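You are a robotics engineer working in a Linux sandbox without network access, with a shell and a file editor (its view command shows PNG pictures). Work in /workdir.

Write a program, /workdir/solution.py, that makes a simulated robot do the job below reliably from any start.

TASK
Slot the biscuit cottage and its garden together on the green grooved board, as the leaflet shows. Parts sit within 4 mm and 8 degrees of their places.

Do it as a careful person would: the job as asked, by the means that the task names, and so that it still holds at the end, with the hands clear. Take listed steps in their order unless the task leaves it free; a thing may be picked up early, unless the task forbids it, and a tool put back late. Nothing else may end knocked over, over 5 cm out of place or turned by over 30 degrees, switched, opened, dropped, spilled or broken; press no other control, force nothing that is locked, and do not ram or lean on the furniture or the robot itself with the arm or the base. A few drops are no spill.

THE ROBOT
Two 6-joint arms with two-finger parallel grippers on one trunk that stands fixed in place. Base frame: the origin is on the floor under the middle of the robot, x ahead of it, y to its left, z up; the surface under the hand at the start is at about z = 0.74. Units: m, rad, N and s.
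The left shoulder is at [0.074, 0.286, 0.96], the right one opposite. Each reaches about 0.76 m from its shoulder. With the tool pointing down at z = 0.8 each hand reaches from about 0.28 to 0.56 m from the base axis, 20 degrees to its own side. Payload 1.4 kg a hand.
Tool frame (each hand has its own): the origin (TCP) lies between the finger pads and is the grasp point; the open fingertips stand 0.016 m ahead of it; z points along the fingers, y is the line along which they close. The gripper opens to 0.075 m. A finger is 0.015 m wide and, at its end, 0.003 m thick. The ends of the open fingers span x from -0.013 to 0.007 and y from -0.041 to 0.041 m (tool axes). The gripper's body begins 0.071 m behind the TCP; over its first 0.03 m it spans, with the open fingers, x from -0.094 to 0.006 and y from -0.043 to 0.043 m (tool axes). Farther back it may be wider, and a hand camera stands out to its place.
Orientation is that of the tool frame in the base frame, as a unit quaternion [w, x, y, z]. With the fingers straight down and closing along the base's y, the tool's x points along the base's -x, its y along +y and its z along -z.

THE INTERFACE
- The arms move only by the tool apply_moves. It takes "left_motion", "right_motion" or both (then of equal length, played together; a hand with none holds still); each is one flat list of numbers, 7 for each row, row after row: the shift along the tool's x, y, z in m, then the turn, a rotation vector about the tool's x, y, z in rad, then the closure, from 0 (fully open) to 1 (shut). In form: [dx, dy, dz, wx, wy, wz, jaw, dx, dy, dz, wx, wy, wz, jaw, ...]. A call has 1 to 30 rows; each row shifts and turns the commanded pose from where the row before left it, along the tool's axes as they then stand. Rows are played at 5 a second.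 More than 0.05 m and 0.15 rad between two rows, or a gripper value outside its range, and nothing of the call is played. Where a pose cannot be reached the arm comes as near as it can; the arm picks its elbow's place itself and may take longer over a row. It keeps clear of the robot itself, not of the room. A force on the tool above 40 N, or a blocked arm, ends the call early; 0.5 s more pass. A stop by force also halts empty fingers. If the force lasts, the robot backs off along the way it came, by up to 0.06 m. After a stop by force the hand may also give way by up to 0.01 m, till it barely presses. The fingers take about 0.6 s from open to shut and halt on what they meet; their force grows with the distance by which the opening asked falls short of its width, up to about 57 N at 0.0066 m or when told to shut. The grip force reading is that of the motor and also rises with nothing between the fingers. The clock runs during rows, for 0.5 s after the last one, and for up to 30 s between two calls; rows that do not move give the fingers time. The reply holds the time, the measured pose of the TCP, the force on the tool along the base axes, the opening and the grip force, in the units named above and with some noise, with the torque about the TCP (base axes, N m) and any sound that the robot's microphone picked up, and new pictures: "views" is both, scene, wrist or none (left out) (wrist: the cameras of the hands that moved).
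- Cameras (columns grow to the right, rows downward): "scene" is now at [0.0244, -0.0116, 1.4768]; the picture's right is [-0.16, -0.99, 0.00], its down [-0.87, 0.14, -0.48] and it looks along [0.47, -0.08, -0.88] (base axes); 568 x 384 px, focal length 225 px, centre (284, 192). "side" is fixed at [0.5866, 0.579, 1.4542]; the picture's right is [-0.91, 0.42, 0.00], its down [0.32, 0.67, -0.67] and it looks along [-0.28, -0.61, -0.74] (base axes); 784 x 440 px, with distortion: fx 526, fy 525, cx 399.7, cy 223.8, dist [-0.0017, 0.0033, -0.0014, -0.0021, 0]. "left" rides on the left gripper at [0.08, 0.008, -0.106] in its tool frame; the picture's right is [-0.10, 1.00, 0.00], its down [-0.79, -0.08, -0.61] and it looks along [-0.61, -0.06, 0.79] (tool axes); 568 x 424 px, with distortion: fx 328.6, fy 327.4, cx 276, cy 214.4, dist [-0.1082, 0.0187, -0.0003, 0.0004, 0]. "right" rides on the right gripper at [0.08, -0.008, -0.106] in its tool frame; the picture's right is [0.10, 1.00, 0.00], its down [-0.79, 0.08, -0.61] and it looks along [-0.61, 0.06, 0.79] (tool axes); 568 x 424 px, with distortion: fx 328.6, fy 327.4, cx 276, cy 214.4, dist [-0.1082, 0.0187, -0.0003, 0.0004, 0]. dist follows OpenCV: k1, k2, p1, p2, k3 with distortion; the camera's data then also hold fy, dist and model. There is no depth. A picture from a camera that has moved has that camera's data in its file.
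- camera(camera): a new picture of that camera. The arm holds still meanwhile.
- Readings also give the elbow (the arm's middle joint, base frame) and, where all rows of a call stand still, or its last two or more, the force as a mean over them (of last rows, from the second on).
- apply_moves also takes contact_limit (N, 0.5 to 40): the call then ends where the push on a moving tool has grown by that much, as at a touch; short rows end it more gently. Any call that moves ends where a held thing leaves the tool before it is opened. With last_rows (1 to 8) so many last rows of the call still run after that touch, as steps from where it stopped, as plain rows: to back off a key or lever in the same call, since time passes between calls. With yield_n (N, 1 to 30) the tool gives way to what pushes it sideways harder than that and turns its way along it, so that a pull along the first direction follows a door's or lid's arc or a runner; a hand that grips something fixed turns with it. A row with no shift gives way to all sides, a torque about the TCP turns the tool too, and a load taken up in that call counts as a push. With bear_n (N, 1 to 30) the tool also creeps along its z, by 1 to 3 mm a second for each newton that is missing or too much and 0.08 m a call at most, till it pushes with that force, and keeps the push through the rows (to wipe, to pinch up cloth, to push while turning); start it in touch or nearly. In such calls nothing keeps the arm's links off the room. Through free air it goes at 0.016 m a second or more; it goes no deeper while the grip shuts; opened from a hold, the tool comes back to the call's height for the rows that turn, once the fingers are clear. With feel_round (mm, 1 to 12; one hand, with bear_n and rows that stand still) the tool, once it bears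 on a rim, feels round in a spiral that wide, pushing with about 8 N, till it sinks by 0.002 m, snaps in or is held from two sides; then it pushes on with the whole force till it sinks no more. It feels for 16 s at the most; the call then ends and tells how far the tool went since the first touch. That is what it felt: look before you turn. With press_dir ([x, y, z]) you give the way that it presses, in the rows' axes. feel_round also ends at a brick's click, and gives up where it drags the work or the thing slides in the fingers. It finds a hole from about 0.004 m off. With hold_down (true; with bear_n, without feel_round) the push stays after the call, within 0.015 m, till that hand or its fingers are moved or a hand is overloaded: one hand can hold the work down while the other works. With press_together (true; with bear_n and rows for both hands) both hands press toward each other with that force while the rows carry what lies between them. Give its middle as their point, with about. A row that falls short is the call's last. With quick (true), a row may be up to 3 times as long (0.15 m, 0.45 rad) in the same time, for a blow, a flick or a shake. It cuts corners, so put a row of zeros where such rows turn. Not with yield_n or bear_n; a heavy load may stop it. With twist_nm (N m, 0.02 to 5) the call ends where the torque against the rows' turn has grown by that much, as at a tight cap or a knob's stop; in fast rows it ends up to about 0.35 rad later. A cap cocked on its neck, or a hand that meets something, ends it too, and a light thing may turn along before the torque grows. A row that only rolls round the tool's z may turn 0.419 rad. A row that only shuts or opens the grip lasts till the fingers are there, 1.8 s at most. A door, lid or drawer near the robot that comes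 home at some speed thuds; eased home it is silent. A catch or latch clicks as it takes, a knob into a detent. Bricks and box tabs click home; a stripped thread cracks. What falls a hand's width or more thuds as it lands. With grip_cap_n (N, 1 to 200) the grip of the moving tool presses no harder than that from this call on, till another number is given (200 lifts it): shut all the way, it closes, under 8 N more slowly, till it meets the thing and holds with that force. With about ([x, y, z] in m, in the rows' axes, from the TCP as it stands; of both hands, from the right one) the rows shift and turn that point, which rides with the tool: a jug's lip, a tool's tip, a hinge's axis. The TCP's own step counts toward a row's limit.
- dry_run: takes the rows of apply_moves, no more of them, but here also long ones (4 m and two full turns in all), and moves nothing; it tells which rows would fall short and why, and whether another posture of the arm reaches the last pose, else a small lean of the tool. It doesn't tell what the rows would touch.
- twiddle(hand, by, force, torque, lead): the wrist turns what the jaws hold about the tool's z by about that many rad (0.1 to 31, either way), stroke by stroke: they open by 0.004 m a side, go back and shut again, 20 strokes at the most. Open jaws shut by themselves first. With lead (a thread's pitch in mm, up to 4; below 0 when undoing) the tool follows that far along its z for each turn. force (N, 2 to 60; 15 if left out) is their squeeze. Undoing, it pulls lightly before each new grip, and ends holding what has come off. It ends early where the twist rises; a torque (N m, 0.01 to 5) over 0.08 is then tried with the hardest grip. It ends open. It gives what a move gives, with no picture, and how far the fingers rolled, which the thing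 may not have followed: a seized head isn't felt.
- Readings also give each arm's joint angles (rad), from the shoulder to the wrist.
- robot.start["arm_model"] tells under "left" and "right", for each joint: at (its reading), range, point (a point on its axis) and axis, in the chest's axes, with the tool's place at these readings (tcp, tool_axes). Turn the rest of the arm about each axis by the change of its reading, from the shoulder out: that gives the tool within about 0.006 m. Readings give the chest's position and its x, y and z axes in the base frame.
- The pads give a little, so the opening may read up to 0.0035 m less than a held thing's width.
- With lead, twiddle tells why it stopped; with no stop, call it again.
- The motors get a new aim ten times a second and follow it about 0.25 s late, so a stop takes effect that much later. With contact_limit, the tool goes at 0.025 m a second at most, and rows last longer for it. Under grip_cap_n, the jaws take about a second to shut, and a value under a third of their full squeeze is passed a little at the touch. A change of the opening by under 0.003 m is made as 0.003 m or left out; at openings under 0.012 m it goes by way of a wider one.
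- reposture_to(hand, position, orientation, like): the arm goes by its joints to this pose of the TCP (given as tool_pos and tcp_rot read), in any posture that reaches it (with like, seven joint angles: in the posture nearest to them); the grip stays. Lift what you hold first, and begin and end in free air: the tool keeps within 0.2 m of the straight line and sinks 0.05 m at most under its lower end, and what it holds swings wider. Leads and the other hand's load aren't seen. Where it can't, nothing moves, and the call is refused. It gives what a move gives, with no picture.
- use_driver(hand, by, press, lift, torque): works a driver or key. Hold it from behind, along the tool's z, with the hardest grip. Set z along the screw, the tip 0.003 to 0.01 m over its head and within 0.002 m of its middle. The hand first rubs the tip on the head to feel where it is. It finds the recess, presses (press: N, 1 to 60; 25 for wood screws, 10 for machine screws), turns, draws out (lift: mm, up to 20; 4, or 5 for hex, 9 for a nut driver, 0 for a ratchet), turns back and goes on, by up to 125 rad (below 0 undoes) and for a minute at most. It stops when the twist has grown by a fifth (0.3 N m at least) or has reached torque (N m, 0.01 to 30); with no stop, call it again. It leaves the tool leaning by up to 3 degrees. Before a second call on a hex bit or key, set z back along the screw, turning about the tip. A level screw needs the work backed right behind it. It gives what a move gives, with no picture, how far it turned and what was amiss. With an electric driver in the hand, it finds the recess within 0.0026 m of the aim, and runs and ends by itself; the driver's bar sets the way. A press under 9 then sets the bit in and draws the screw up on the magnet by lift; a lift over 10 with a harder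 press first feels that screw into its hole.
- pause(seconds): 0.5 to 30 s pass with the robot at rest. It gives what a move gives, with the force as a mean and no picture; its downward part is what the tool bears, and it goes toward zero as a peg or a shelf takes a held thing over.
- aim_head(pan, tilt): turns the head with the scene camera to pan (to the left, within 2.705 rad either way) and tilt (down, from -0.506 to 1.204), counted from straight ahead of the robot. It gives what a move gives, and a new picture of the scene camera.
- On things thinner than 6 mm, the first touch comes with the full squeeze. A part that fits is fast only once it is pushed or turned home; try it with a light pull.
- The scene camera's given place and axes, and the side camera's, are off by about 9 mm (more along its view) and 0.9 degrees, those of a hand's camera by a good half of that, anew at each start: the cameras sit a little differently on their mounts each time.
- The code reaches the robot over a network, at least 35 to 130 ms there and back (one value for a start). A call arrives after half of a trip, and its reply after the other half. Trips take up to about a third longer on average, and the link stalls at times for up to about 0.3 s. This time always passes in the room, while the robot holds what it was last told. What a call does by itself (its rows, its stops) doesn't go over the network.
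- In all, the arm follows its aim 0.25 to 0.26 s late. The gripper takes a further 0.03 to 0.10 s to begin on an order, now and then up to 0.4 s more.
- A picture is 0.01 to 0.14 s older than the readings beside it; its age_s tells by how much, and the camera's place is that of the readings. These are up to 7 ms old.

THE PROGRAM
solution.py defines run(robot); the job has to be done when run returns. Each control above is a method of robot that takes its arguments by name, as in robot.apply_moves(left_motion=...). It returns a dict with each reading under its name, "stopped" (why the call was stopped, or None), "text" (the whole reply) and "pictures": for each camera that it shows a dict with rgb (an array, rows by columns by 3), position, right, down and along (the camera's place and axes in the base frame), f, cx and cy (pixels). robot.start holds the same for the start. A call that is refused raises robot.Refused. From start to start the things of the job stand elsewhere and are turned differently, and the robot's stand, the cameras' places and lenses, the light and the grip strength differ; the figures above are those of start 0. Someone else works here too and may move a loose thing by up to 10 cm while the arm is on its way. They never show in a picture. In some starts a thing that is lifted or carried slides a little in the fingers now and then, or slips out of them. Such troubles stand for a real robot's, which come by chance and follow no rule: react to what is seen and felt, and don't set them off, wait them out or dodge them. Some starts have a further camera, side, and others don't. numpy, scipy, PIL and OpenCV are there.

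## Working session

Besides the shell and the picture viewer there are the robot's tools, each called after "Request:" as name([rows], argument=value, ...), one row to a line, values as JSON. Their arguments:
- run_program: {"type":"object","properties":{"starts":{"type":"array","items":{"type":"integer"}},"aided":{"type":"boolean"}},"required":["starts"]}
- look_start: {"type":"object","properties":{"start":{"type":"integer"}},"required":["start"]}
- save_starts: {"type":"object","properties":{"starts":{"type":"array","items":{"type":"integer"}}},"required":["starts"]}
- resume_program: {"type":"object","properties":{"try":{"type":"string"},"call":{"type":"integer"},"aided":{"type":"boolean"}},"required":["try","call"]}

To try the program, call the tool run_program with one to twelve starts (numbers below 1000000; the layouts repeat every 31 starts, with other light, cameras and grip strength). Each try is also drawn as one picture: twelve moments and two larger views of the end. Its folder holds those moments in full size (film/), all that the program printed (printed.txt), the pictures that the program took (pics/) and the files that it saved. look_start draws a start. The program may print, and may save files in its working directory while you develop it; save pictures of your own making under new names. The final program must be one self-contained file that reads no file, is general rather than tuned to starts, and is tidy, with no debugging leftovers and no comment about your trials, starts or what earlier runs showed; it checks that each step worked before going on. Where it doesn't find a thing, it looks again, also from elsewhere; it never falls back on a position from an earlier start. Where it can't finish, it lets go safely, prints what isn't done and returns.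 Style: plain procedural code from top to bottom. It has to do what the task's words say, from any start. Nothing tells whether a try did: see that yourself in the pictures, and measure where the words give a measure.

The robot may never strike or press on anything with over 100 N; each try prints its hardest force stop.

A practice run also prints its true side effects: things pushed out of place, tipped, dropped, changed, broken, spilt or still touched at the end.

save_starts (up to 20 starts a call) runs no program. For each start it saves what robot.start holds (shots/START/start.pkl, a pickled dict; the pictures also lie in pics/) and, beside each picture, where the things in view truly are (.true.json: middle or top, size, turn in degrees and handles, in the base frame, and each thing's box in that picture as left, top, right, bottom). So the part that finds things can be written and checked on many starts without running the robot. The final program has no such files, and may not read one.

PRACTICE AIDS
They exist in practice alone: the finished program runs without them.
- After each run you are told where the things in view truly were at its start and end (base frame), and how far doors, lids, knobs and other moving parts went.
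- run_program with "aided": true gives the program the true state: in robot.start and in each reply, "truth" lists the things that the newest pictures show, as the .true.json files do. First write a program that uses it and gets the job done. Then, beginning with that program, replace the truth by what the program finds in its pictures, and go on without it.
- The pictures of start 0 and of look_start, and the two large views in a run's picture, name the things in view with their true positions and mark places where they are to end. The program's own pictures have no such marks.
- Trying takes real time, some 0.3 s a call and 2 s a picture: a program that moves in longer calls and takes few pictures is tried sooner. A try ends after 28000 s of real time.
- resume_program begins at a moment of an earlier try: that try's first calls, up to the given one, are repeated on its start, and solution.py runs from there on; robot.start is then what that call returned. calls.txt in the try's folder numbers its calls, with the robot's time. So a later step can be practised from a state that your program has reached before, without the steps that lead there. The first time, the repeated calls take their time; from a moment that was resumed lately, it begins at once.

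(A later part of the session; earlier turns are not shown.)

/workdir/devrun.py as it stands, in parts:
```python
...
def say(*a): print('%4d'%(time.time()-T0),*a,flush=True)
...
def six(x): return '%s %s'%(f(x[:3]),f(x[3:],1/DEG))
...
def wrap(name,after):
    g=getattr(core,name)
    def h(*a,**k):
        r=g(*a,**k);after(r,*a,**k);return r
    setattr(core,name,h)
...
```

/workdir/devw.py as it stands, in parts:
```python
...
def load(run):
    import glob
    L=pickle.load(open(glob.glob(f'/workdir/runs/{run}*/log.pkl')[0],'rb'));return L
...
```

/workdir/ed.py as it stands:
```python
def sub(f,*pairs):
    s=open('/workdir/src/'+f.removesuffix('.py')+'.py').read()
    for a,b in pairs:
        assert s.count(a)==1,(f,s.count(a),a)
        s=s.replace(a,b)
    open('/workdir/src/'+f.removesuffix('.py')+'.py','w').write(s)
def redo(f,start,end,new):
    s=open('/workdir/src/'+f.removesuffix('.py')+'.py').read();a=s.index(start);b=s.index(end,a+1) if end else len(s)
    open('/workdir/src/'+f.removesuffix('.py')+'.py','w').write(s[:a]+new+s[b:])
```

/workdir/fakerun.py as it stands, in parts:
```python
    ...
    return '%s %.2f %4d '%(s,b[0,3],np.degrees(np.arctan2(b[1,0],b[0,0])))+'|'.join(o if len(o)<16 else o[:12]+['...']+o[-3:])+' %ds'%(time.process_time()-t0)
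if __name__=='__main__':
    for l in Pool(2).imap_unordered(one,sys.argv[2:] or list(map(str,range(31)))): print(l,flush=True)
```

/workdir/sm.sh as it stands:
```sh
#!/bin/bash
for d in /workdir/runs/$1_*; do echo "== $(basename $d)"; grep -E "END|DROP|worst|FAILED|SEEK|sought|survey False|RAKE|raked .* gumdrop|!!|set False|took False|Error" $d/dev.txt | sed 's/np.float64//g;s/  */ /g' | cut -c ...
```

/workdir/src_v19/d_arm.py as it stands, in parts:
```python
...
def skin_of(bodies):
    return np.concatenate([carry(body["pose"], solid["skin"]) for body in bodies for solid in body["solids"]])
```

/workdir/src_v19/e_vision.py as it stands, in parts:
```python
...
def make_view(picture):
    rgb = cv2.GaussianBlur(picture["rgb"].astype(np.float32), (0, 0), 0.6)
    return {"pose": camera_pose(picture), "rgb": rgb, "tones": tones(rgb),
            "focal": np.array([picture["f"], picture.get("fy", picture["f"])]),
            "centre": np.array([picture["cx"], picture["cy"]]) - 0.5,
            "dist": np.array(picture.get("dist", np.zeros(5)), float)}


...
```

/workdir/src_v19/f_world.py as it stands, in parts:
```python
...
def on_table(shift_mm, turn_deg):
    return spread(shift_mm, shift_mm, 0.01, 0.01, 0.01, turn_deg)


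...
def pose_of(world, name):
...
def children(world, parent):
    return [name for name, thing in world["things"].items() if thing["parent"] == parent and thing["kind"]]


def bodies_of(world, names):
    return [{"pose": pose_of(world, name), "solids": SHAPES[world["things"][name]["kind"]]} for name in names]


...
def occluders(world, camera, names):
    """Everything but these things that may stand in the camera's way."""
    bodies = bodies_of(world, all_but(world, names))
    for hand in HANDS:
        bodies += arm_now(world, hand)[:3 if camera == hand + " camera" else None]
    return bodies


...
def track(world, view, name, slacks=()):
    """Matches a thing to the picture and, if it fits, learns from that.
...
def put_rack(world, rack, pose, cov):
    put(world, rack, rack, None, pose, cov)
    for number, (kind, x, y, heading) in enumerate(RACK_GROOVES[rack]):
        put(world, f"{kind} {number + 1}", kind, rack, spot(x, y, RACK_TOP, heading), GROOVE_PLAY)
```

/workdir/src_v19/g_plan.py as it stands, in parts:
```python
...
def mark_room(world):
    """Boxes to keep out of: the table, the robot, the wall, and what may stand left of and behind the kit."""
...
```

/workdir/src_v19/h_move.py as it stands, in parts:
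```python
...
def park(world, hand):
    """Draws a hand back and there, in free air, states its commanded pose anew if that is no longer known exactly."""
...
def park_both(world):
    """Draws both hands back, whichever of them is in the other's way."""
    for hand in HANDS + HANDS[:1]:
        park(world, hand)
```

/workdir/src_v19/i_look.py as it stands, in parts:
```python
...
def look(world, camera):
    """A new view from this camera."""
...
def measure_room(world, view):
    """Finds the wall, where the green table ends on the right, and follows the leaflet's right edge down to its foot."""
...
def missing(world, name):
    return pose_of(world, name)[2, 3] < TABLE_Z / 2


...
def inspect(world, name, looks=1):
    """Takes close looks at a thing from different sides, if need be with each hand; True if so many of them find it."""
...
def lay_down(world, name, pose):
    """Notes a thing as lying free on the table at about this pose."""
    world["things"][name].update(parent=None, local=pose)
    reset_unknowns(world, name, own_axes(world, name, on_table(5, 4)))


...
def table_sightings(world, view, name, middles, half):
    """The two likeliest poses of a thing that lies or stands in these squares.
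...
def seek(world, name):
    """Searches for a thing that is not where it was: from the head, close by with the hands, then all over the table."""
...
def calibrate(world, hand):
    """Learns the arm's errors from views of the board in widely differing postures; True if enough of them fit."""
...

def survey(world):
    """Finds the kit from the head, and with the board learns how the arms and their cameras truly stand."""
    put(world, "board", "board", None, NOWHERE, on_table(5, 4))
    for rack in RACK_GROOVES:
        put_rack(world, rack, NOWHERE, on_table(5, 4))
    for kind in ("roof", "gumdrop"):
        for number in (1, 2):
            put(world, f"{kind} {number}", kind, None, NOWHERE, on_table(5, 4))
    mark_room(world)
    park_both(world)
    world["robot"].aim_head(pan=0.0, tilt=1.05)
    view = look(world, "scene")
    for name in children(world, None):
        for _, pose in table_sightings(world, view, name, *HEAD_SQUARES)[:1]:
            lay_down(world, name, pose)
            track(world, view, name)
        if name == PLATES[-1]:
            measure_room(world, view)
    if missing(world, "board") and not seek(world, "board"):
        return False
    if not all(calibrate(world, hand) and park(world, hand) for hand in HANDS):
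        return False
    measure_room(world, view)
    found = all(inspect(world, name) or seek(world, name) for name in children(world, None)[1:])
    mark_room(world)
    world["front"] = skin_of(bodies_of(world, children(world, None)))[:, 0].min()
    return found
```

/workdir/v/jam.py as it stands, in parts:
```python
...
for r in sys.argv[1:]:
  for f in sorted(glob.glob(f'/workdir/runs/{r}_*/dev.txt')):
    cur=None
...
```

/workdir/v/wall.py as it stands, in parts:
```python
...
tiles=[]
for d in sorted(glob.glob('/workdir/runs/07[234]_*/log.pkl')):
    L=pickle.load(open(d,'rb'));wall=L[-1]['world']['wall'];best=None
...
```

View /workdir/v/o.png

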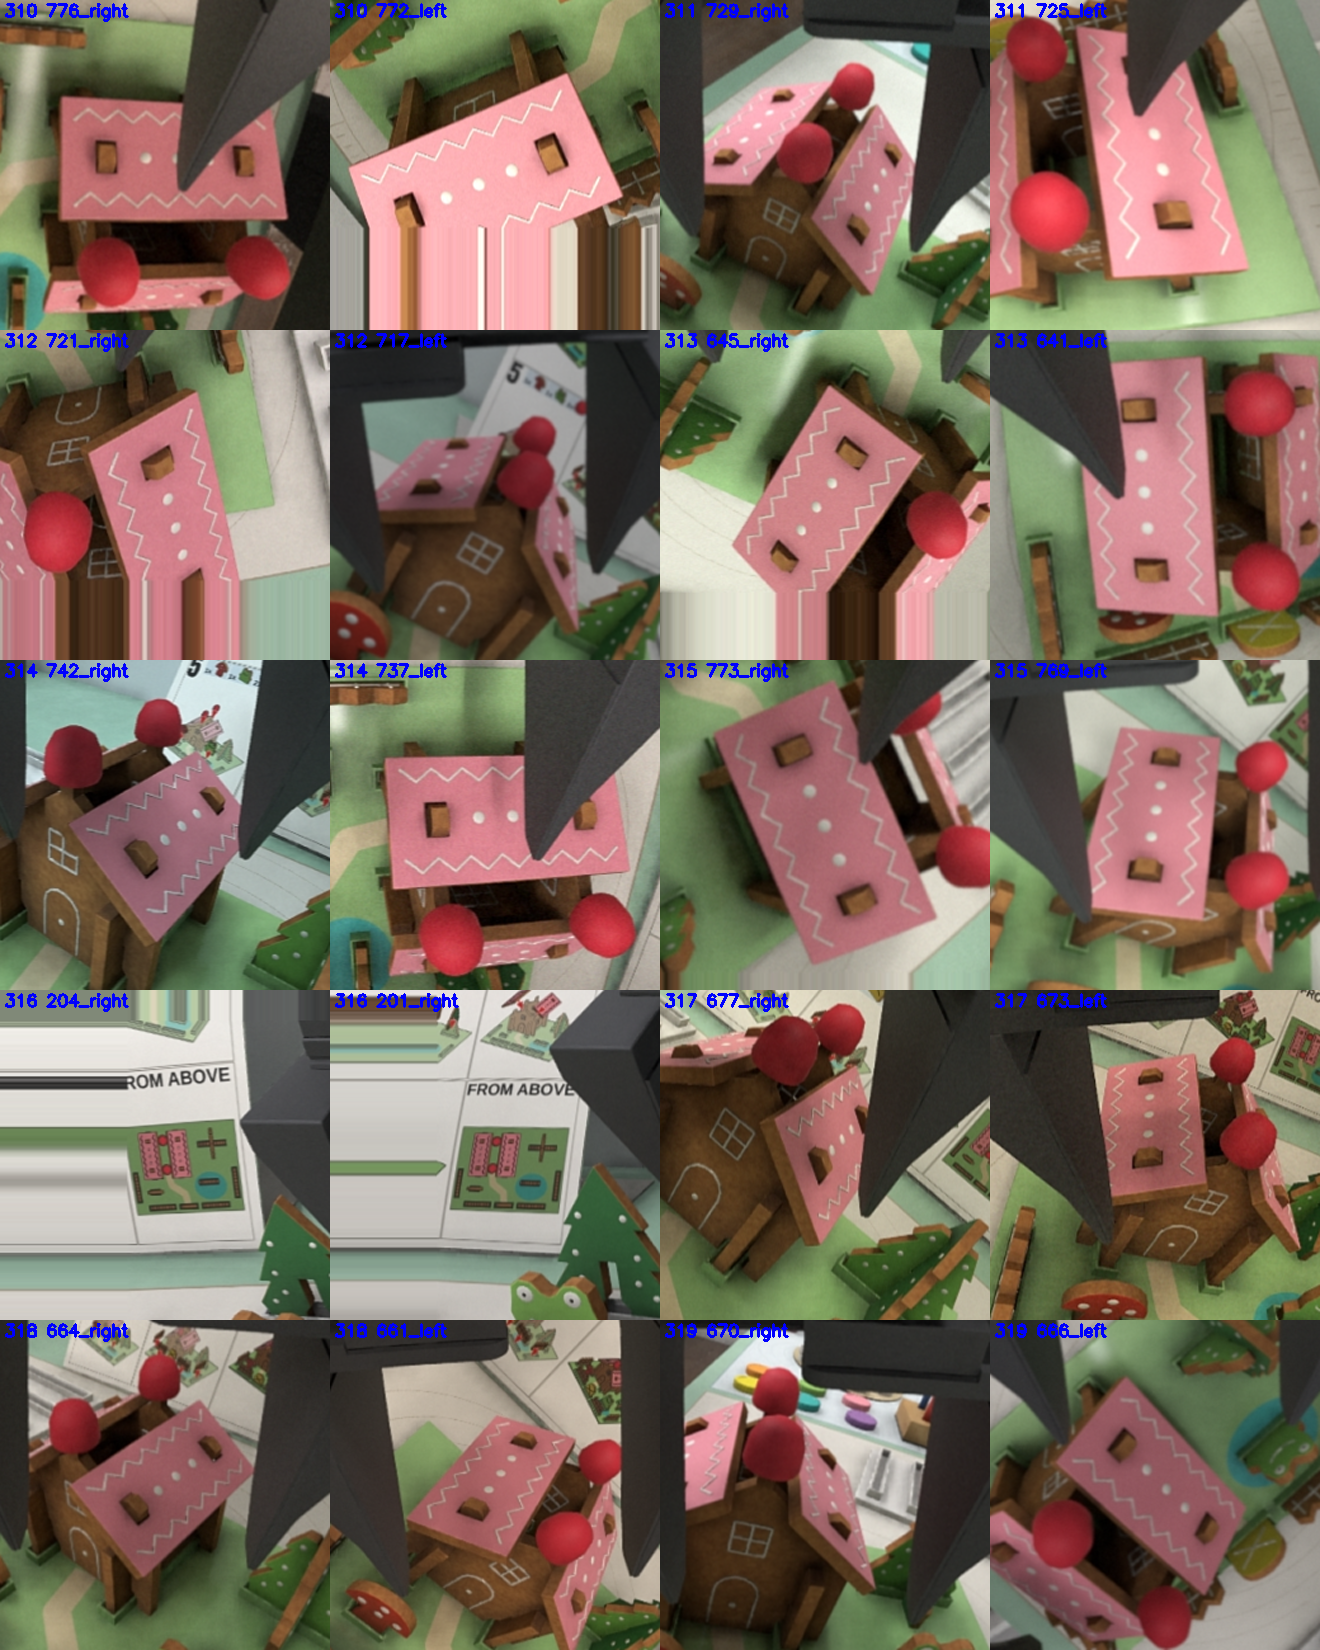

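```bash
cd /workdir && cat src/e_vision.py src/f_world.py
```

```text
# ---------------------------------------------------------------- fitting shapes to pictures

LOG_AXES = np.array([[1 / 3, 1, 0.5], [1 / 3, -1, 0.5], [1 / 3, 0, -1]])


def tones(rgb):
    """Log brightness and two log colour ratios; a colour cast only adds to them."""
    return np.log(np.asarray(rgb, np.float32) + 8) @ LOG_AXES.astype(np.float32)


def camera_pose(picture):
    pose = shift(*picture["position"])
    pose[:3, :3] = Rotation.from_matrix(np.c_[picture["right"], picture["down"], picture["along"]]).as_matrix()
    return pose


def make_view(picture):
    rgb = cv2.GaussianBlur(picture["rgb"].astype(np.float32), (0, 0), 0.6)
    return {"pose": camera_pose(picture), "rgb": rgb, "tones": tones(rgb),
            "focal": np.array([picture["f"], picture.get("fy", picture["f"])]),
            "centre": np.array([picture["cx"], picture["cy"]]) - 0.5,
            "dist": np.array(picture.get("dist", np.zeros(5)), float)}


def project(view, points):
    """Pixels of these points; those behind the camera or far aside land outside the picture."""
    local = carry(inv(view["pose"]), points)
    x, y = np.clip(local[:, :2] / np.maximum(local[:, 2:], 1e-6), -2, 2).T
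    k1, k2, p1, p2, k3 = view["dist"]
    r2 = x * x + y * y
    gain = 1 + r2 * (k1 + r2 * (k2 + r2 * k3))
    bent = np.c_[x * gain + 2 * p1 * x * y + p2 * (r2 + 2 * x * x),
                 y * gain + 2 * p2 * x * y + p1 * (r2 + 2 * y * y)]
    return np.where(local[:, 2:] > 0.01, bent * view["focal"] + view["centre"], -1e4)


def rays_through(view, pixels):
    flat = (np.asarray(pixels, float) - view["centre"]) / view["focal"]
    flat = cv2.undistortPoints(flat.reshape(-1, 1, 2), np.eye(3), view["dist"])[:, 0]
    return unit(np.c_[flat, np.ones(len(flat))]) @ view["pose"][:3, :3].T


def in_picture(view, pixels, border):
    size = view["rgb"].shape[1::-1]
    return ((pixels > border) & (pixels < np.array(size) - 1 - border)).all(-1)


def sample(image, pixels):
    pixels = pixels.astype(np.float32)
    return cv2.remap(image, pixels[..., 0], pixels[..., 1], cv2.INTER_LINEAR, borderMode=cv2.BORDER_REPLICATE)


def visible_edges(view, movers, others, coarse=False):
    """Points on the movers' edges that the camera can see, with the change of tone across each.

    An edge that shows only by its shading counts for less than one between two colours."""
    solids = [(body["pose"], solid) for body in movers for solid in body["solids"]]
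    points = np.concatenate([carry(pose, solid["points"]) for pose, solid in solids])
    tangents, normals = (np.concatenate([solid[key] @ pose[:3, :3].T for pose, solid in solids])
                         for key in ("tangents", "normals"))
    eye, bodies = view["pose"][:3, 3], movers + others
    sight = unit(points - eye)
    tangents = tangents + np.cross(normals, sight)
    index = np.flatnonzero(in_picture(view, project(view, points), 3) & (np.abs((normals * sight).sum(1)) < 0.11))
    away = np.linalg.norm(points[index] - eye, axis=1)
    index = index[cast(bodies, eye, sight[index])[0] > away - 0.3 * MM]
    if len(index) == 0:
        return None
    points, tangents = points[index], tangents[index]
    pixels = project(view, points)
    along = project(view, points + tangents * MM) - pixels
    across = unit(along)[:, ::-1] * (1, -1)
    _, paint, normal, _ = cast(bodies, eye, rays_through(view, np.r_[pixels - 1.3 * across, pixels + 1.3 * across]))
    shade = 0.62 + 0.38 * normal[:, 2:]
    before, after = np.split(tones(RGB[paint] * np.maximum(shade, 0.45)), 2)
    step = after - before
    colour, slant = (np.linalg.norm(each, axis=1) for each in (step[:, 1:], np.cross(tangents, sight[index])))
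    contrast = colour - 0.08 if coarse else np.linalg.norm(step, axis=1)
    keep = (contrast > 0.12) & (slant > 0.12)
    if keep.sum() < 6:
        return None
    blur = np.hypot(1, 0.4 * MM * view["focal"][0] / np.linalg.norm(points - eye, axis=1))
    weight = np.clip(np.linalg.norm(along, axis=1) / 1.5, 0.15, 1) * np.interp(colour, (0.05, 0.3), (0.4, 1))
    return {"points": points[keep], "across": across[keep], "step": step[keep], "colour": colour[keep],
            "blur": blur[keep], "weight": weight[keep]}


def edge_response(view, edges, pixels, coarse):
    """How well the picture shows each edge (first axis) at these pixels: about 1 for a clean match.

    Where the colour changes enough, and in a coarse search, brightness counts for little: shadows change it."""
    scale = np.ones_like(edges["step"])
    scale[:, 0] = 0.15 if coarse else np.interp(edges["colour"], (0.25, 0.6), (0.67, 0.2))
    across = edges["across"][:, None] * (2.0 if coarse else 1.3)
    seen = (sample(view["tones"], pixels + across) - sample(view["tones"], pixels - across)) * scale[:, None]
    step = edges["step"] * scale
    match = (seen * step[:, None]).sum(2) / np.maximum((step * step).sum(1), 0.03)[:, None]
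    alike = (unit(seen) * unit(step)[:, None]).sum(2)
    return np.maximum(match, 0) * np.maximum(alike, 0) ** (4 if coarse else 2)


def best_slide(view, edges, span):
    """The shift in the picture (pixels) under which most edges match."""
    edges = {key: value[::len(value) // 500 + 1] for key, value in edges.items()}
    line = np.arange(-span, span + 0.1, 1.5)
    slides = np.stack(np.meshgrid(line, line), -1).reshape(-1, 2)
    match = np.minimum(edge_response(view, edges, project(view, edges["points"])[:, None] + slides, True), 0.6)
    score = (edges["weight"] @ match).reshape(len(line), -1)
    score = cv2.GaussianBlur(score, (0, 0), 0.8).ravel() * (1 - 0.15 * (slides ** 2).sum(1) / span ** 2)
    return slides[score.argmax()]


def find_edges(view, edges, pixels, span):
    """The pixel of each edge in the picture, sought across it, and how clearly it shows."""
    offsets = np.arange(-span - 0.5, span + 0.6, 0.5)
    across = edges["across"][:, None]
    line = pixels[:, None] + offsets[:, None] * across
    match = edge_response(view, edges, line, span > 5) * in_picture(view, line, 2)
    peak = (match >= np.roll(match, 1, 1)) & (match >= np.roll(match, -1, 1))
    peak[:, [0, -1]] = False
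    merit = peak * np.sqrt(np.minimum(match, 1.0)) * np.exp(-0.5 * (offsets / span) ** 2)
    rows, best = np.arange(len(line)), merit.argmax(1)
    clear = np.clip((match[rows, best] * peak[rows, best] - 0.12) / 0.35, 0, 1)
    near = np.arange(-1.5, 1.6, 0.25)
    line = line[rows, best][:, None] + near[:, None] * across
    slope = sample(view["rgb"], line + 0.6 * across) - sample(view["rgb"], line - 0.6 * across)
    slope = np.maximum((slope * unit(slope[:, 4:9].sum(1))[:, None]).sum(2), 0)
    top = np.maximum(slope - 0.7 * slope.max(1, keepdims=True), 0) + 1e-9
    return (line * top[..., None]).sum(1) / top.sum(1)[:, None], clear


def pixel_rates(view, points, across, frame):
    """How far each edge point moves across its edge (pixels) as its body moves in this frame."""
    pixels = project(view, points)
    pull = np.stack([((project(view, points + d) - pixels) * across).sum(1) for d in np.eye(3) * 1e-5], 1) / 1e-5
    return np.c_[pull, np.cross(points - frame[:3, 3], pull)] @ np.kron(np.eye(2), frame[:3, :3])


def fit(view, movers, others, frame, prior):
    """The small motion, in frame, that brings the movers onto the picture.

    prior is the covariance of that motion. Returns it with the covariance that is left, the share
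    of the edges that then match and their number; None where the movers are out of sight."""
    edges = visible_edges(view, movers, others)
    if edges is None:
        return None
    rates = pixel_rates(view, edges["points"], edges["across"], frame)
    doubt = 3 * np.sqrt(np.percentile(((rates @ prior) * rates).sum(1), 80))
    spans = [span for span in (30, 20, 12, 8, 4) if span < 1.5 * doubt] + [3, 2.5]
    stiffness, six = np.linalg.inv(prior), np.zeros(6)
    for span in [None] * int(doubt > 10) + spans:
        motion = frame @ from_six(six) @ inv(frame)
        moved = [dict(body, pose=motion @ body["pose"]) for body in movers]
        edges = visible_edges(view, moved, others, span is None or span > 5) or visible_edges(view, moved, others)
        if edges is None:
            return None
        pixels = project(view, edges["points"])
        if span is None:
            found, clear, width = pixels + best_slide(view, edges, min(doubt, 48)), np.full(len(pixels), 0.1), 50
        else:
            (found, clear), width = find_edges(view, edges, pixels, span), np.maximum(span / 2, edges["blur"])
        home = carry(inv(motion), edges["points"])
        for _ in range(4):
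            points = carry(frame @ from_six(six) @ inv(frame), home)
            miss = ((found - project(view, points)) * edges["across"]).sum(1)
            rates = pixel_rates(view, points, edges["across"], frame @ from_six(six))
            weight = edges["weight"] * clear / (edges["blur"] * (1 + (miss / width) ** 2)) ** 2
            normal = rates.T @ (rates * weight[:, None]) + stiffness
            six = six + np.linalg.solve(normal, rates.T @ (weight * miss) - stiffness @ six)
    share = edges["weight"] @ ((np.abs(miss) < 1.05 * edges["blur"]) * (clear > 0.2)) / edges["weight"].sum()
    return {"six": six, "cov": np.linalg.inv(normal), "share": share, "count": edges["weight"].sum()}


# ---------------------------------------------------------------- what is where (a Kalman filter)
# Each thing (shoulders and cameras too) has a pose in its parent's frame and six unknowns: the error
# of that pose. Each arm has twelve more: the lasting errors of its joint readings, and their play.

def spread(x, y, z, roll, pitch, yaw):
    """A covariance from uncertainties in mm and degrees."""
    return np.diag(np.square([x * MM, y * MM, z * MM, roll * DEG, pitch * DEG, yaw * DEG]))


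def on_table(shift_mm, turn_deg):
    return spread(shift_mm, shift_mm, 0.01, 0.01, 0.01, turn_deg)


JOINT_ERROR, JOINT_PLAY, TOOL_ERROR = 0.045, 0.0025, 4 * MM
SHOULDER_ERROR = spread(15, 15, 15, 1e-4, 1e-4, 1e-4)
MOUNT_ERROR = spread(3, 4, 6, 0.35, 0.35, 0.35)
HEAD_ERROR = spread(8, 8, 10, 0.7, 0.7, 0.7)
FIT_ERROR = spread(0.15, 0.15, 0.15, 0.07, 0.07, 0.07)
EDGE_ON_ERROR = spread(3, 0, 3, 0, 3, 0)
SIZE_ERROR = {"board": 0.003, "house rack": 0.003, "garden rack": 0.003, "gumdrop": 0.04}
GROOVE_PLAY = spread(0.8, 0.4, 0.15, 0.5, 0.15, 0.4)
GOOD_SHARE, CLEARLY_BETTER = 0.47, 1.25
ENOUGH = (0.77, 0.58, 0.0)


def reset_unknowns(world, name, cov):
    if name not in world["slots"]:
        world["slots"][name] = slice(len(world["cov"]), len(world["cov"]) + 6)
        world["cov"] = np.pad(world["cov"], (0, 6))
    slot = world["slots"][name]
    world["cov"][slot, :] = world["cov"][:, slot] = 0
    world["cov"][slot, slot] = cov


def put(world, name, kind, parent, local, cov):
    world["things"][name] = {"kind": kind, "parent": parent, "local": local}
    reset_unknowns(world, name, cov)


def loosen(world, name, cov):
    slot = world["slots"][name]
    world["cov"][slot, slot] += cov


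def read_pose(reading, hand):
    w, x, y, z = reading[hand + "_tcp_rot"]
    pose = shift(*reading[hand + "_tool_pos"])
    pose[:3, :3] = Rotation.from_quat([x, y, z, w]).as_matrix()
    return pose


def joint_bias(world, hand):
    return world["bias"][hand + " error"] + world["bias"][hand + " play"]


def shoulder_of(world, hand):
    return world["things"][hand + " shoulder"]["local"]


def true_joints(world, hand):
    return world["joints"][hand] + joint_bias(world, hand)


def take_reading(world, reading):
    """Notes where the arms are; a joint that has moved has taken up its play anew."""
    world["reading"] = reading
    for hand in HANDS:
        joints = joints_for(SHOULDER[hand], read_pose(reading, hand))
        kept = np.exp(-np.abs(joints - world["joints"].get(hand, joints)) / 0.02)
        world["joints"][hand] = joints
        slot = world["slots"][hand + " play"]
        world["bias"][hand + " play"] *= kept
        world["cov"][slot, :] *= kept[:, None]
        world["cov"][:, slot] *= kept
        world["cov"][slot, slot] += np.diag((1 - kept ** 2) * JOINT_PLAY ** 2)


def new_world(robot):
    """The arms as they read at the start: their joints may be well off, but the tools lie near where they read."""
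    world = {"robot": robot, "things": {}, "slots": {}, "cov": np.zeros((0, 0)), "bias": {}, "joints": {},
             "aim": {}, "adrift": set(), "jaw": {}, "lens": {}, "random": np.random.default_rng(0), "failed": [],
             "drawn": np.zeros(3), "corners": np.array([(0.45, -0.33, TABLE_Z), (0.45, 0.2, TABLE_Z)]),
             "wall": -1.0, "leaflet": -1.0}
    for hand in HANDS:
        for name, sigma in ((hand + " error", JOINT_ERROR), (hand + " play", JOINT_PLAY)):
            world["bias"][name] = np.zeros(6)
            reset_unknowns(world, name, np.eye(6) * sigma ** 2)
        put(world, hand + " shoulder", None, None, SHOULDER[hand], SHOULDER_ERROR)
        world["aim"][hand], world["jaw"][hand] = read_pose(robot.start, hand), 0.0
        picture = robot.start["pictures"].get(hand) or robot.camera(camera=hand)["pictures"][hand]
        world["lens"][hand] = make_view(picture)
        put(world, hand + " camera", None, hand, inv(world["aim"][hand]) @ camera_pose(picture), MOUNT_ERROR)
    take_reading(world, robot.start)
    for hand in HANDS:
        rates = rates_of(world, hand, pose_of(world, hand))[:3]
        both = world["cov"] @ rates.T
        world["cov"] -= both @ np.linalg.solve(rates @ both + np.eye(3) * TOOL_ERROR ** 2, both.T)
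    return world


def pose_of(world, name):
    if name is None:
        return np.eye(4)
    if name in HANDS:
        return links_at(shoulder_of(world, name), true_joints(world, name))[-1]
    thing = world["things"][name]
    return pose_of(world, thing["parent"]) @ thing["local"]


def rates_of(world, name, frame):
    """How a thing moves, in this frame, with each of the filter's unknowns."""
    rates = np.zeros((6, len(world["cov"])))
    while name in world["things"]:
        rates[:, world["slots"][name]] = adjoint(inv(frame) @ pose_of(world, name))
        name = world["things"][name]["parent"]
    if name in HANDS:
        links = links_at(shoulder_of(world, name), true_joints(world, name))
        rates[:, world["slots"][name + " shoulder"]] = adjoint(inv(frame) @ shoulder_of(world, name))
        screws = np.transpose([adjoint(inv(frame) @ link)[:, 3 + axis] for link, axis in zip(links, JOINT_AXES)])
        rates[:, world["slots"][name + " error"]] = rates[:, world["slots"][name + " play"]] = screws
    return rates


def children(world, parent):
    return [name for name, thing in world["things"].items() if thing["parent"] == parent and thing["kind"]]


def bodies_of(world, names):
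    return [{"pose": pose_of(world, name), "solids": SHAPES[world["things"][name]["kind"]]} for name in names]


def all_but(world, names):
    return [name for name, thing in world["things"].items() if thing["kind"] and name not in names]


def arm_now(world, hand):
    return arm_bodies(shoulder_of(world, hand), true_joints(world, hand), world["reading"][hand + "_grip_width"] + MM)


def occluders(world, camera, names):
    """Everything but these things that may stand in the camera's way."""
    bodies = bodies_of(world, all_but(world, names))
    for hand in HANDS:
        bodies += arm_now(world, hand)[:3 if camera == hand + " camera" else None]
    return bodies


def own_axes(world, name, cov):
    """A covariance in a thing's own axes, from one given at the tool that holds it, or else in the room's axes."""
    parent, pose = world["things"][name]["parent"], pose_of(world, name)
    turned = adjoint(inv(pose) @ (pose_of(world, parent) if parent in HANDS else shift(*pose[:3, 3])))
    return turned @ cov @ turned.T


def showing(world, name):
    """What a thing is known by: itself and what stands on it, but a white rack on the white mat by its parts alone."""
    return [name] * (name not in RACK_GROOVES) + children(world, name) or [name]


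def track(world, view, name, slacks=()):
    """Matches a thing to the picture and, if it fits, learns from that.

    Each slack is a way in which the thing may have been displaced; one is taken only if it fits far
    better, and none for a biscuit seen edge on. Returns the share of edges that match, or None where
    the thing is out of sight."""
    view["pose"], frame, group = pose_of(world, view["camera"]), pose_of(world, name), showing(world, name)
    kind = world["things"][name]["kind"]
    movers, others = bodies_of(world, group), occluders(world, view["camera"], group)
    rates = rates_of(world, name, frame) - rates_of(world, view["camera"], frame)
    sight = carry(inv(frame), view["pose"][:3, 3])
    known = rates @ world["cov"] @ rates.T + FIT_ERROR
    known[:3, :3] += np.outer(sight, sight) * SIZE_ERROR.get(kind, 0.008) ** 2
    if kind in HALF_OUTLINES and abs(unit(sight)[1]) < 0.3:
        known, slacks = known + EDGE_ON_ERROR, ()
    best = None
    for slack, enough in zip([np.zeros((6, 6))] + [own_axes(world, name, slack) for slack in slacks], ENOUGH):
        result = fit(view, movers, others, frame, known + slack)
        if result and (best is None or result["share"] > CLEARLY_BETTER * best["share"]):
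            best = dict(result, slack=slack)
        if best and best["share"] > enough:
            break
    if best is None or best["count"] < 12:
        return None
    if best["share"] >= GOOD_SHARE:
        loosen(world, name, best["slack"])
        prior = known + best["slack"]
        gain = world["cov"] @ rates.T @ np.linalg.inv(prior)
        world["cov"] -= gain @ (prior - best["cov"]) @ gain.T
        change = gain @ best["six"]
        for key, slot in world["slots"].items():
            if key in world["bias"]:
                world["bias"][key] += change[slot]
            elif key in world["things"]:
                thing = world["things"][key]
                thing["local"] = thing["local"] @ from_six(change[slot] * (1, 1, 1, 1, 1, thing["kind"] != "gumdrop"))
    return best["share"]


def put_rack(world, rack, pose, cov):
    put(world, rack, rack, None, pose, cov)
    for number, (kind, x, y, heading) in enumerate(RACK_GROOVES[rack]):
        put(world, f"{kind} {number + 1}", kind, rack, spot(x, y, RACK_TOP, heading), GROOVE_PLAY)
```

```bash
cd /workdir && nproc && cat core.py && ls runs | grep -E "^08[0-3]" | tr '\n' ' ' && cat > v/surprise.py <<'E'
import sys,glob,pickle,re
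sys.path.insert(0,'/workdir')
import core
from core import *
from multiprocessing import Pool
def one(d):
    LOG=pickle.load(open(d+'/log.pkl','rb'));out=[]
    lines=[l for l in open(d+'/dev.txt')]
    todo={};surv=False
    for l in lines:
        if ' survey ' in l: surv=True
        m=re.match(r'\s*\d+\s+pic (\d+) (\w+) +(.*?) (None|[\d.]+) rel',l)
        if m: todo.setdefault(int(m[1]),[]).append((m[3],m[4],surv))
    _fit=core.fit;R=[]
    def fit_(view,movers,others,frame,prior):
        r=_fit(view,movers,others,frame,prior)
        if r: R.append((r['share'],r['six']@np.linalg.solve(prior,r['six']),np.linalg.norm(r['six'][:3])*1e3))
        return r
    core.fit=fit_
    for n,items in todo.items():
        e=LOG[n];w=e['world'];q=dict(e['pic']);q['rgb']=cv2.imdecode(q['rgb'],1);v=make_view(q);v['camera']=e['camera']+' camera'
        if e['camera']=='scene': continue
        for name,share,surv in items:
            par=w['things'][name]['parent']
            if par in HANDS: sl=SLIDES;cls='held'
            elif par is None: sl=NUDGED if surv or name!='board' else ();cls=('cal' if not sl else 'plate' if name in PLATES else 'loose')
            else: sl=UNSETTLED;cls='set'
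            R.clear();s=core.track(w,v,name,sl)
            if s is not None and s>=GOOD_SHARE:
                r=[x for x in R if x[0]==s][0];out.append((d[-12:],n,cls,name,round(s,2),R.index(r),round(r[1],1),round(r[2],1)))
    return out
if __name__=='__main__':
    ds=[d for r in sys.argv[1:] for d in sorted(glob.glob(f'/workdir/runs/{r}_*'))]
    with Pool(4) as p: out=sum(p.map(one,ds,1),[])
    pickle.dump(out,open('/tmp/surprise.pkl','wb'))
    for cls in('cal','plate','loose','held','set'):
        x=[o for o in out if o[2]==cls];print(cls,len(x),np.percentile([o[6] for o in x],[50,90,99]).round(1))
        for o in sorted(x,key=lambda o:-o[6])[:8]: print('   ',*o)
E
OMP_NUM_THREADS=1 timeout 560 python3 v/surprise.py 083 081
```

```text
2
import glob
for _f in sorted(glob.glob('/workdir/src/*.py')): exec(compile(open(_f).read(),_f,'exec'))
np.set_printoptions(suppress=True,linewidth=200)
def draw(view,movers,others,res=None,z=3,crop=None,flip=True):
    im=cv2.resize(view['rgb'].clip(0,255).astype('u1')[...,::-1],None,fx=z,fy=z,interpolation=cv2.INTER_CUBIC)
    e=visible_edges(view,movers,others)
    if e is not None:
        px=project(view,e['points']); f,c=find_edges(view,e,px,2.5); m=((f-px)*e['across']).sum(1)
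        for p,a,cc,mm in zip(px,e['across'],c,m):
            t=np.array([a[1],-a[0]])*.7; col=(255,0,0) if cc>.2 and abs(mm)<1.1 else (255,0,255)
            cv2.line(im,tuple((((p-t+.5)*z-.5)*16).astype(int)),tuple((((p+t+.5)*z-.5)*16).astype(int)),col,1,cv2.LINE_AA,4)
    if flip: im=im[::-1,::-1]
    if crop is not None: im=im[crop[1]*z:crop[3]*z,crop[0]*z:crop[2]*z]
    return im
def toolpose(r,h):
    T=np.eye(4);q=r[h+'_tcp_rot'];T[:3,:3]=Rotation.from_quat([*q[1:],q[0]]).as_matrix();T[:3,3]=r[h+'_tool_pos'];return T

def plot(series,w=300,h=300,lim=None):
    im=np.full((h,w,3),255,'u1');a=np.concatenate(series);lo,hi=lim or (a.min(),a.max())
    for g in range(int(np.ceil(lo/5))*5,int(hi)+1,5): y=int(h-1-(g-lo)/(hi-lo)*(h-1));cv2.line(im,(0,y),(w,y),(220,220,220));cv2.putText(im,str(g),(0,y),0,.35,(0,0,0))
    for s,c in zip(series,((0,0,0),(255,0,0),(0,0,255),(0,160,0))):
        P=np.c_[np.linspace(15,w-5,len(s)),h-1-(s-lo)/(hi-lo)*(h-1)].astype(int);cv2.polylines(im,[P],False,c,1,cv2.LINE_AA)
        for p in P: cv2.circle(im,tuple(p),2,c,-1)
    return im

def hs(l):
    H=max(i.shape[0] for i in l); return np.hstack([np.pad(i,((0,H-i.shape[0]),(0,0),(0,0))) for i in l])
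def vs(l):
    W=max(i.shape[1] for i in l); return np.vstack([np.pad(i,((0,0),(0,W-i.shape[1]),(0,0))) for i in l])
080_start220 080_start221 080_start235 080_start236 080_start242 080_start248 080_start274 081_start226 081_start227 081_start246 081_start266 081_start267 081_start273 081_start297 081_start305 082_start310 082_start311 082_start312 082_start313 082_start314 082_start315 082_start316 082_start317 082_start318 082_start319 083_start316 cal 88 [ 5.8 13.1 99.5]
    083_start316 2 cal board 0.87 0 635.5 73.1
    081_start266 7 cal board 0.85 0 19.4 10.1
    081_start266 1 cal board 0.81 0 18.3 24.0
    081_start297 7 cal board 0.87 0 17.7 7.7
    081_start246 8 cal board 0.86 0 16.7 14.8
    081_start273 7 cal board 0.79 0 16.7 13.0
    081_start273 8 cal board 0.86 0 16.2 16.3
    081_start246 7 cal board 0.86 0 14.3 10.5
plate 1311 [ 2.1  7.6 16.9]
    083_start316 28 plate house rack 0.68 0 69.2 25.8
    081_start266 88 plate board 0.69 0 33.7 3.2
    081_start226 101 plate board 0.75 0 27.4 2.9
    081_start297 107 plate board 0.73 0 24.5 4.1
    081_start227 90 plate board 0.72 0 23.4 4.2
    081_start273 99 plate board 0.67 0 20.5 1.9
    081_start297 12 plate garden rack 0.81 0 20.3 7.7
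    081_start226 102 plate board 0.75 0 19.6 0.9
loose 80 [ 3.   7.4 17.4]
    083_start316 54 loose wall 2 0.52 0 17.7 14.9
    081_start273 72 loose roof 1 0.99 0 17.3 7.4
    081_start227 74 loose roof 2 0.89 0 13.0 6.1
    083_start316 55 loose wall 2 0.61 1 12.0 11.3
    083_start316 51 loose wall 2 0.63 0 11.7 5.0
    083_start316 17 loose gumdrop 2 1.0 0 10.3 18.5
    081_start267 63 loose roof 2 0.99 0 8.6 4.1
    081_start266 71 loose roof 1 0.99 0 7.5 2.1
held 461 [ 2.   6.3 16.7]
    081_start273 62 held gable 4 0.83 0 43.3 7.8
    081_start297 55 held gable 4 0.85 0 26.6 5.1
    081_start266 90 held roof 2 0.96 0 20.2 3.0
    081_start273 19 held cleft tree 8 0.61 0 19.8 6.2
    081_start227 89 held roof 1 0.82 0 17.0 6.0
    081_start266 88 held roof 2 0.92 0 16.5 5.1
    081_start266 96 held roof 2 0.93 0 15.7 1.5
    081_start273 151 held fence 1 0.8 0 14.2 4.8
set 308 [0.6 2.1 6.3]
    081_start273 193 set frog 7 0.74 0 10.5 2.7
    081_start226 158 set roof 2 0.88 0 7.3 1.4
    081_start266 181 set roof 1 0.95 0 6.5 2.0
    081_start267 187 set roof 2 0.96 0 6.4 1.6
    081_start227 174 set roof 2 0.94 0 4.9 1.6
    081_start227 175 set roof 2 0.93 0 4.6 2.3
    081_start227 175 set roof 1 0.79 0 4.5 0.5
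    083_start316 36 set wall 1 0.6 0 4.3 3.7
```

```bash
cd /workdir && cat ed.py && cat src/a_head.py | head -24 && grep -n "def mark_room" -A14 src/*.py && grep -n "def park" -A14 src/h_move.py && for f in runs/0[5-8]*/dev.txt; do awk -v f=$f '/survey (True|False)/{exit} /SEEK board/{print f, $0}' $f; done | cut -c1-100 | tail -20; ls runs/0[5-8]*/dev.txt | wc -l
```

```text
def sub(f,*pairs):
    s=open('/workdir/src/'+f.removesuffix('.py')+'.py').read()
    for a,b in pairs:
        assert s.count(a)==1,(f,s.count(a),a)
        s=s.replace(a,b)
    open('/workdir/src/'+f.removesuffix('.py')+'.py','w').write(s)
def redo(f,start,end,new):
    s=open('/workdir/src/'+f.removesuffix('.py')+'.py').read();a=s.index(start);b=s.index(end,a+1) if end else len(s)
    open('/workdir/src/'+f.removesuffix('.py')+'.py','w').write(s[:a]+new+s[b:])
"""Slots the biscuit cottage and its garden together on the grooved board."""
from contextlib import suppress
from functools import cache
from itertools import chain, islice, product

import cv2
import numpy as np
from scipy.spatial import ConvexHull, cKDTree
from scipy.spatial.transform import Rotation

MM = 0.001
DEG = np.pi / 180
TABLE_Z = 0.74
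HANDS = ("left", "right")


# ---------------------------------------------------------------- poses (4 x 4)

def shift(x=0.0, y=0.0, z=0.0):
    pose = np.eye(4)
    pose[:3, 3] = x, y, z
    return pose


src/g_plan.py:15:def mark_room(world):
src/g_plan.py-16-    """Boxes to keep out of: the table, the robot, the wall, and what may stand left of and behind the kit."""
src/g_plan.py-17-    points = np.r_[world["corners"], skin_of(bodies_of(world, PLATES))]
src/g_plan.py-18-    points = points[points[:, 2] > TABLE_Z / 2]
src/g_plan.py-19-    world["corners"] = np.array([points.min(0), points.max(0)])
src/g_plan.py-20-    back, left = world["corners"][1, :2] + (0.015, 0.04)
src/g_plan.py-21-    cleared = max(left, *(pose_of(world, name)[1, 3] + 0.025 for name in children(world, None)))
src/g_plan.py-22-    world["room"] = np.array(
src/g_plan.py-23-        [[(-1, -1, 0), (2, 1, TABLE_Z - 0.008)], ROBOT_PLATE,
src/g_plan.py-24-         [(-1, -0.05, 0), (0.01, 0.05, 2)], [(-1, -2, 0), (2, world["wall"] - 2 * MM, 2)],
src/g_plan.py-25-         [(0.15, cleared, 0), (2, 1, TABLE_Z + 0.02)],
src/g_plan.py-26-         [(pose_of(world, "house rack")[0, 3] - 0.09, left + 0.025, 0), (2, 1, 0.9)]]
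src/g_plan.py-27-        + [[(back + 0.4 * height, world["leaflet"], 0), (2, 1, TABLE_Z + height + 0.06)]
src/g_plan.py-28-           for height in np.arange(0, 0.25, 0.03)])
src/g_plan.py-29-
212:def parked(world, hand):
213-    return np.abs(true_joints(world, hand) - PARK[hand]).max() < 0.15
214-
215-
216:def park(world, hand):
217-    """Draws a hand back and there, in free air, states its commanded pose anew if that is no longer known exactly."""
218-    if not (parked(world, hand) or travel(world, hand, PARK[hand])):
219-        return False
220-    if hand in world["adrift"]:
221-        robot, aim = world["robot"], world["aim"][hand]
222-        with suppress(robot.Refused):
223-            take_reading(world, robot.reposture_to(
224-                hand=hand, position=aim[:3, 3].tolist(), like=list(world["reading"][hand + "_joint angles"]),
225-                orientation=np.roll(Rotation.from_matrix(aim[:3, :3]).as_quat(), 1).tolist()))
226-            world["adrift"].remove(hand)
227-    return True
228-
229-
230:def park_both(world):
231-    """Draws both hands back, whichever of them is in the other's way."""
232-    for hand in HANDS + HANDS[:1]:
233-        park(world, hand)
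runs/057_start94/dev.txt   58 SEEK board [419.  18. 740.] call 6
runs/057_start95/dev.txt   73 SEEK board [426. -16. 740.] call 18
runs/058_start126/dev.txt   85 SEEK board [431. -11. 740.] call 18
runs/060_start138/dev.txt  113 SEEK board [449. -40. 740.] call 18
runs/066_start142/dev.txt   87 SEEK board [517.  50. 740.] call 10
runs/066_start145/dev.txt   95 SEEK board [387. -62. 740.] call 13
runs/072_start156/dev.txt   97 SEEK board [435.  36. 740.] call 6
runs/072_start157/dev.txt  130 SEEK board [421.  -7. 740.] call 18
runs/073_start157/dev.txt  103 SEEK board [420.  -7. 740.] call 18
runs/074_start166/dev.txt  103 SEEK board [506. -55. 740.] call 17
runs/074_start167/dev.txt   80 SEEK board [392. -41. 740.] call 10
runs/074_start170/dev.txt  106 SEEK board [372. -67. 740.] call 19
runs/076_start171/dev.txt   90 SEEK board [471.   6. 740.] call 6
runs/078_start207/dev.txt   81 SEEK board [384. -69. 740.] call 14
runs/083_start316/dev.txt   35 SEEK board [396. -85. 740.] call 11
106
```

```bash
cd /workdir && python3 - <<'E'
from ed import *
sub('a_head',("from contextlib import suppress\n","from contextlib import suppress\nfrom copy import deepcopy\n"))
sub('e_vision',("LOG_AXES = np.array([[1 / 3, 1, 0.5], [1 / 3, -1, 0.5], [1 / 3, 0, -1]])\n",
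 "LOG_AXES = np.array([[1 / 3, 1, 0.5], [1 / 3, -1, 0.5], [1 / 3, 0, -1]])\nMOST_SURPRISE = 60\n"),
("""    of the edges that then match and their number; None where the movers are out of sight.\"\"\"""",
 """    of the edges that then match and their number; None where the movers are out of sight.
    A motion that the prior all but rules out counts as no match.\"\"\""""),
("""    return {"six": six, "cov": np.linalg.inv(normal), "share": share, "count": edges["weight"].sum()}""",
 """    share *= six @ stiffness @ six < MOST_SURPRISE
    return {"six": six, "cov": np.linalg.inv(normal), "share": share, "count": edges["weight"].sum()}"""))
redo('i_look','def survey(world):',None,'''def find_kit(world):
    """Finds the kit and the wall in a view from the head, and returns that view."""
    put(world, "board", "board", None, NOWHERE, on_table(5, 4))
    for rack in RACK_GROOVES:
        put_rack(world, rack, NOWHERE, on_table(5, 4))
    for kind in ("roof", "gumdrop"):
        for number in (1, 2):
            put(world, f"{kind} {number}", kind, None, NOWHERE, on_table(5, 4))
    mark_room(world)
    park_both(world)
    world["robot"].aim_head(pan=0.0, tilt=1.05)
    view = look(world, "scene")
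    for name in children(world, None):
        for _, pose in table_sightings(world, view, name, *HEAD_SQUARES)[:1]:
            lay_down(world, name, pose)
            track(world, view, name)
        if name == PLATES[-1]:
            measure_room(world, view)
    return view


def lay_still(world, name, earlier):
    """Whether the head now sees a thing just where it was in an earlier view."""
    movers, others = bodies_of(world, [name]), occluders(world, earlier["camera"], [name])
    now = look(world, "scene")
    first, second = (fit(dict(view, pose=now["pose"]), movers, others, pose_of(world, name), NUDGED[-1] + FIT_ERROR)
                     for view in (earlier, now))
    return bool(first and second) and np.linalg.norm((first["six"] - second["six"])[:3]) < 3 * MM


def survey(world):
    """Finds the kit, and with the board learns how the arms and their cameras truly stand.

    If the board has been moved meanwhile, all of that is learned afresh."""
    unlearned = deepcopy({key: world[key] for key in ("things", "slots", "cov", "bias")})
    for _ in range(3):
        world.update(deepcopy(unlearned))
        view = find_kit(world)
        if missing(world, "board") and not seek(world, "board"):
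            return False
        calibrated = all(calibrate(world, hand) and park(world, hand) for hand in HANDS)
        park_both(world)
        if calibrated and lay_still(world, "board", view):
            break
    if not calibrated:
        return False
    measure_room(world, view)
    found = all(inspect(world, name) or seek(world, name) for name in children(world, None)[1:])
    mark_room(world)
    world["front"] = skin_of(bodies_of(world, children(world, None)))[:, 0].min()
    return found
''')
E
cat >> devrun.py <<'E'
wrap('lay_still',lambda r,w,*a:say('STILL',r,'call',w['robot'].n))
_fit=core.fit
def fit_(view,movers,others,frame,prior):
    r=_fit(view,movers,others,frame,prior)
    if r:
        x=r['six']@np.linalg.solve(prior,r['six'])
        if x>35 and (r['share']==0 or r['share']>.45): say('      SURPRISE',round(x),'share',round(r['share'],2),six(r['six']))
    return r
core.fit=fit_
E
grep -n "^wrap('survey'" devrun.py; sed -n 1,140p src/h_move.py
```

```text
103:wrap('survey',_survey)
# ---------------------------------------------------------------- moving

PARK = {hand: joints_for(SHOULDER[hand], shift(0.33, y, 1.15) @ turn(y=-1.0) @ DOWN)
        for hand, y in zip(HANDS, (0.33, -0.31))}
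LEVERS = np.array([0.5, 0.5, 0.45, 0.3, 0.22, 0.13])
TABLE_MIDDLE = np.array([0.45, 0, TABLE_Z])
MOST_LEAD, ARM_ROOM = 14 * MM, 22 * MM


def as_read(world, hand, joints):
    """The pose that the tool reads when the joints truly stand at these angles."""
    return links_at(SHOULDER[hand], joints - joint_bias(world, hand))[-1]


def lead_of(world, hand):
    """How far the commanded pose lies from where the tool has come to rest, in the tool's axes."""
    return to_six(inv(read_pose(world["reading"], hand)) @ world["aim"][hand])


def slackness(world, hand):
    """How many times farther than usual the tool trails its command, now that the arm is stretched so far."""
    return max(1.0, (np.linalg.norm((pose_of(world, hand) - SHOULDER[hand])[:2, 3]) / 0.46) ** 2)


def between(start, end, step):
    six = to_six(inv(start) @ end)
    count = int(np.ceil(max(np.linalg.norm(six[:3]) / step, np.linalg.norm(six[3:]) / min(0.145, 5 * step), 1)))
    return [start @ from_six(six * (i + 1) / count) for i in range(count)]


def play(world, hand, aims, step=0.03, **options):
    """Leads the commanded pose through these aims and lets the arm come to rest; False where it was cut short.

    After that, both arms are commanded to somewhere near where they read."""
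    poses = [world["aim"][hand]]
    for aim in aims:
        poses += between(poses[-1], aim, step)
    rows = [[*to_six(inv(a) @ b), world["jaw"][hand]] for a, b in zip(poses, poses[1:] + poses[-1:])]
    for first in range(0, len(rows), 30):
        reply = world["robot"].apply_moves(**{hand + "_motion": np.ravel(rows[first:first + 30]).tolist()}, **options)
        take_reading(world, reply)
        if reply["stopped"] or "out of reach" in reply["text"]:
            world["aim"], world["adrift"] = {each: read_pose(reply, each) for each in HANDS}, set(HANDS)
            return False
    world["aim"][hand] = poses[-1]
    return True


def set_opening(world, hand, opening):
    world["jaw"][hand] = float(np.clip(1 - opening / FULL_OPENING, 0, 1))


def shortened(vector, most):
    return vector * min(1, most / (np.linalg.norm(vector) + 1e-9))


def arms_apart(world, hand, joints):
    """How far this arm, at these joint angles, is from the other one: as the arms truly stand or as they read."""
    stands = {hand: joints, other(hand): true_joints(world, other(hand))}
    true = [arm_bodies(shoulder_of(world, each), stands[each], FULL_OPENING) for each in HANDS]
    read = [arm_bodies(SHOULDER[each], stands[each] - joint_bias(world, each), FULL_OPENING) for each in HANDS]
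    return min(cKDTree(skin_of(left)).query(skin_of(right), distance_upper_bound=0.1)[0].min()
               for left, right in (true, read))


def make_way(world, hand, joints, wanted=ARM_ROOM):
    """Parks the other hand, if it is empty and this arm would come nearer than wanted; False if it is still in the way."""
    if arms_apart(world, hand, joints) >= wanted:
        return True
    if not children(world, other(hand)):
        park(world, other(hand))
    return arms_apart(world, hand, joints) >= ARM_ROOM


def nearest_aim(world, hand, goal):
    """The pose to command for this tool pose; one beyond the arm's length is drawn in toward the shoulder."""
    inward = unit((shoulder_of(world, hand) - goal)[:3, 3] * (1, 1, 0))
    for back in np.arange(0, 0.1, MM):
        joints = read_joints(world, hand, shift(*inward * back) @ goal)
        if joints[2] > JOINT_LOW[2]:
            break
    return links_at(SHOULDER[hand], np.clip(joints, JOINT_LOW, JOINT_HIGH))[-1]


def glide(world, hand, goal, step=6 * MM):
    """Goes straight to this tool pose, keeping the lead that the joints' friction needs but no more."""
    make_way(world, hand, joints_for(shoulder_of(world, hand), goal))
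    lead, axes = lead_of(world, hand), read_pose(world["reading"], hand)[:3, :3]
    ahead, slack = axes @ lead[:3], slackness(world, hand)
    ahead = np.r_[shortened(ahead[:2], 4.5 * MM * np.sqrt(slack)), shortened(ahead[2:], 7 * MM * slack)]
    lead = np.r_[ahead @ axes, shortened(lead[3:], 1.5 * DEG)]
    return play(world, hand, [nearest_aim(world, hand, goal) @ from_six(lead)], step)


def reach(world, hand, goal, tolerance, tries=4):
    """Glides to this tool pose until the readings agree; False if it is held up.

    The tolerance is one length, or three in the tool's axes."""
    for _ in range(tries):
        miss = to_six(inv(goal) @ pose_of(world, hand))
        if (np.abs(miss[:3]) < tolerance).all() and np.abs(miss[3:]).max() < 1.5 * DEG:
            break
        if not glide(world, hand, goal) or np.linalg.norm(lead_of(world, hand)[:3]) > MOST_LEAD * slackness(world, hand):
            return False
    return True


def relax(world, hand):
    """Takes the push off the tool."""
    play(world, hand, [read_pose(world["reading"], hand)])


def sway(world, hand, first, second):
    """Leads the tool twice round the ellipse with these half axes, while its push stays."""
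    points = [np.sin(angle) * first + np.cos(angle) * second for angle in np.arange(25) * np.pi / 6]
    return play(world, hand, [shift(*point) @ world["aim"][hand] for point in points] + [world["aim"][hand]])


def lifted(shoulder, joints, height):
    """The joints with the tool raised by this much, and drawn in as far as the reach demands.

    High up it also edges toward the table's middle, and so away from the wall and the robot."""
    tool = links_at(shoulder, joints)[-1]
    tool = shift(*unit((TABLE_MIDDLE - tool[:3, 3]) * (1, 1, 0)) * 12 * MM * (height > 0.1)) @ tool
    inward = unit((shoulder - tool)[:3, 3] * (1, 1, 0))
    for back in np.arange(0, 0.17, 0.02) if height else ():
        joints = joints_for(shoulder, shift(*(UP * height + inward * back)) @ tool)
        joints = np.clip(joints, JOINT_LOW + 0.12, JOINT_HIGH - 0.12)
        if joints[2] > 0.65:
            break
    return joints


def joint_line(start, end, step):
    count = int(np.ceil(np.linalg.norm((end - start) * LEVERS) / step + 1e-6))
    return [start + (end - start) * (i + 1) / count for i in range(count)]


def room_along(world, around, hand, start, end, opening, floor):
    """The least room round the arm and what it holds on this line of joints; it stops looking below floor."""
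```

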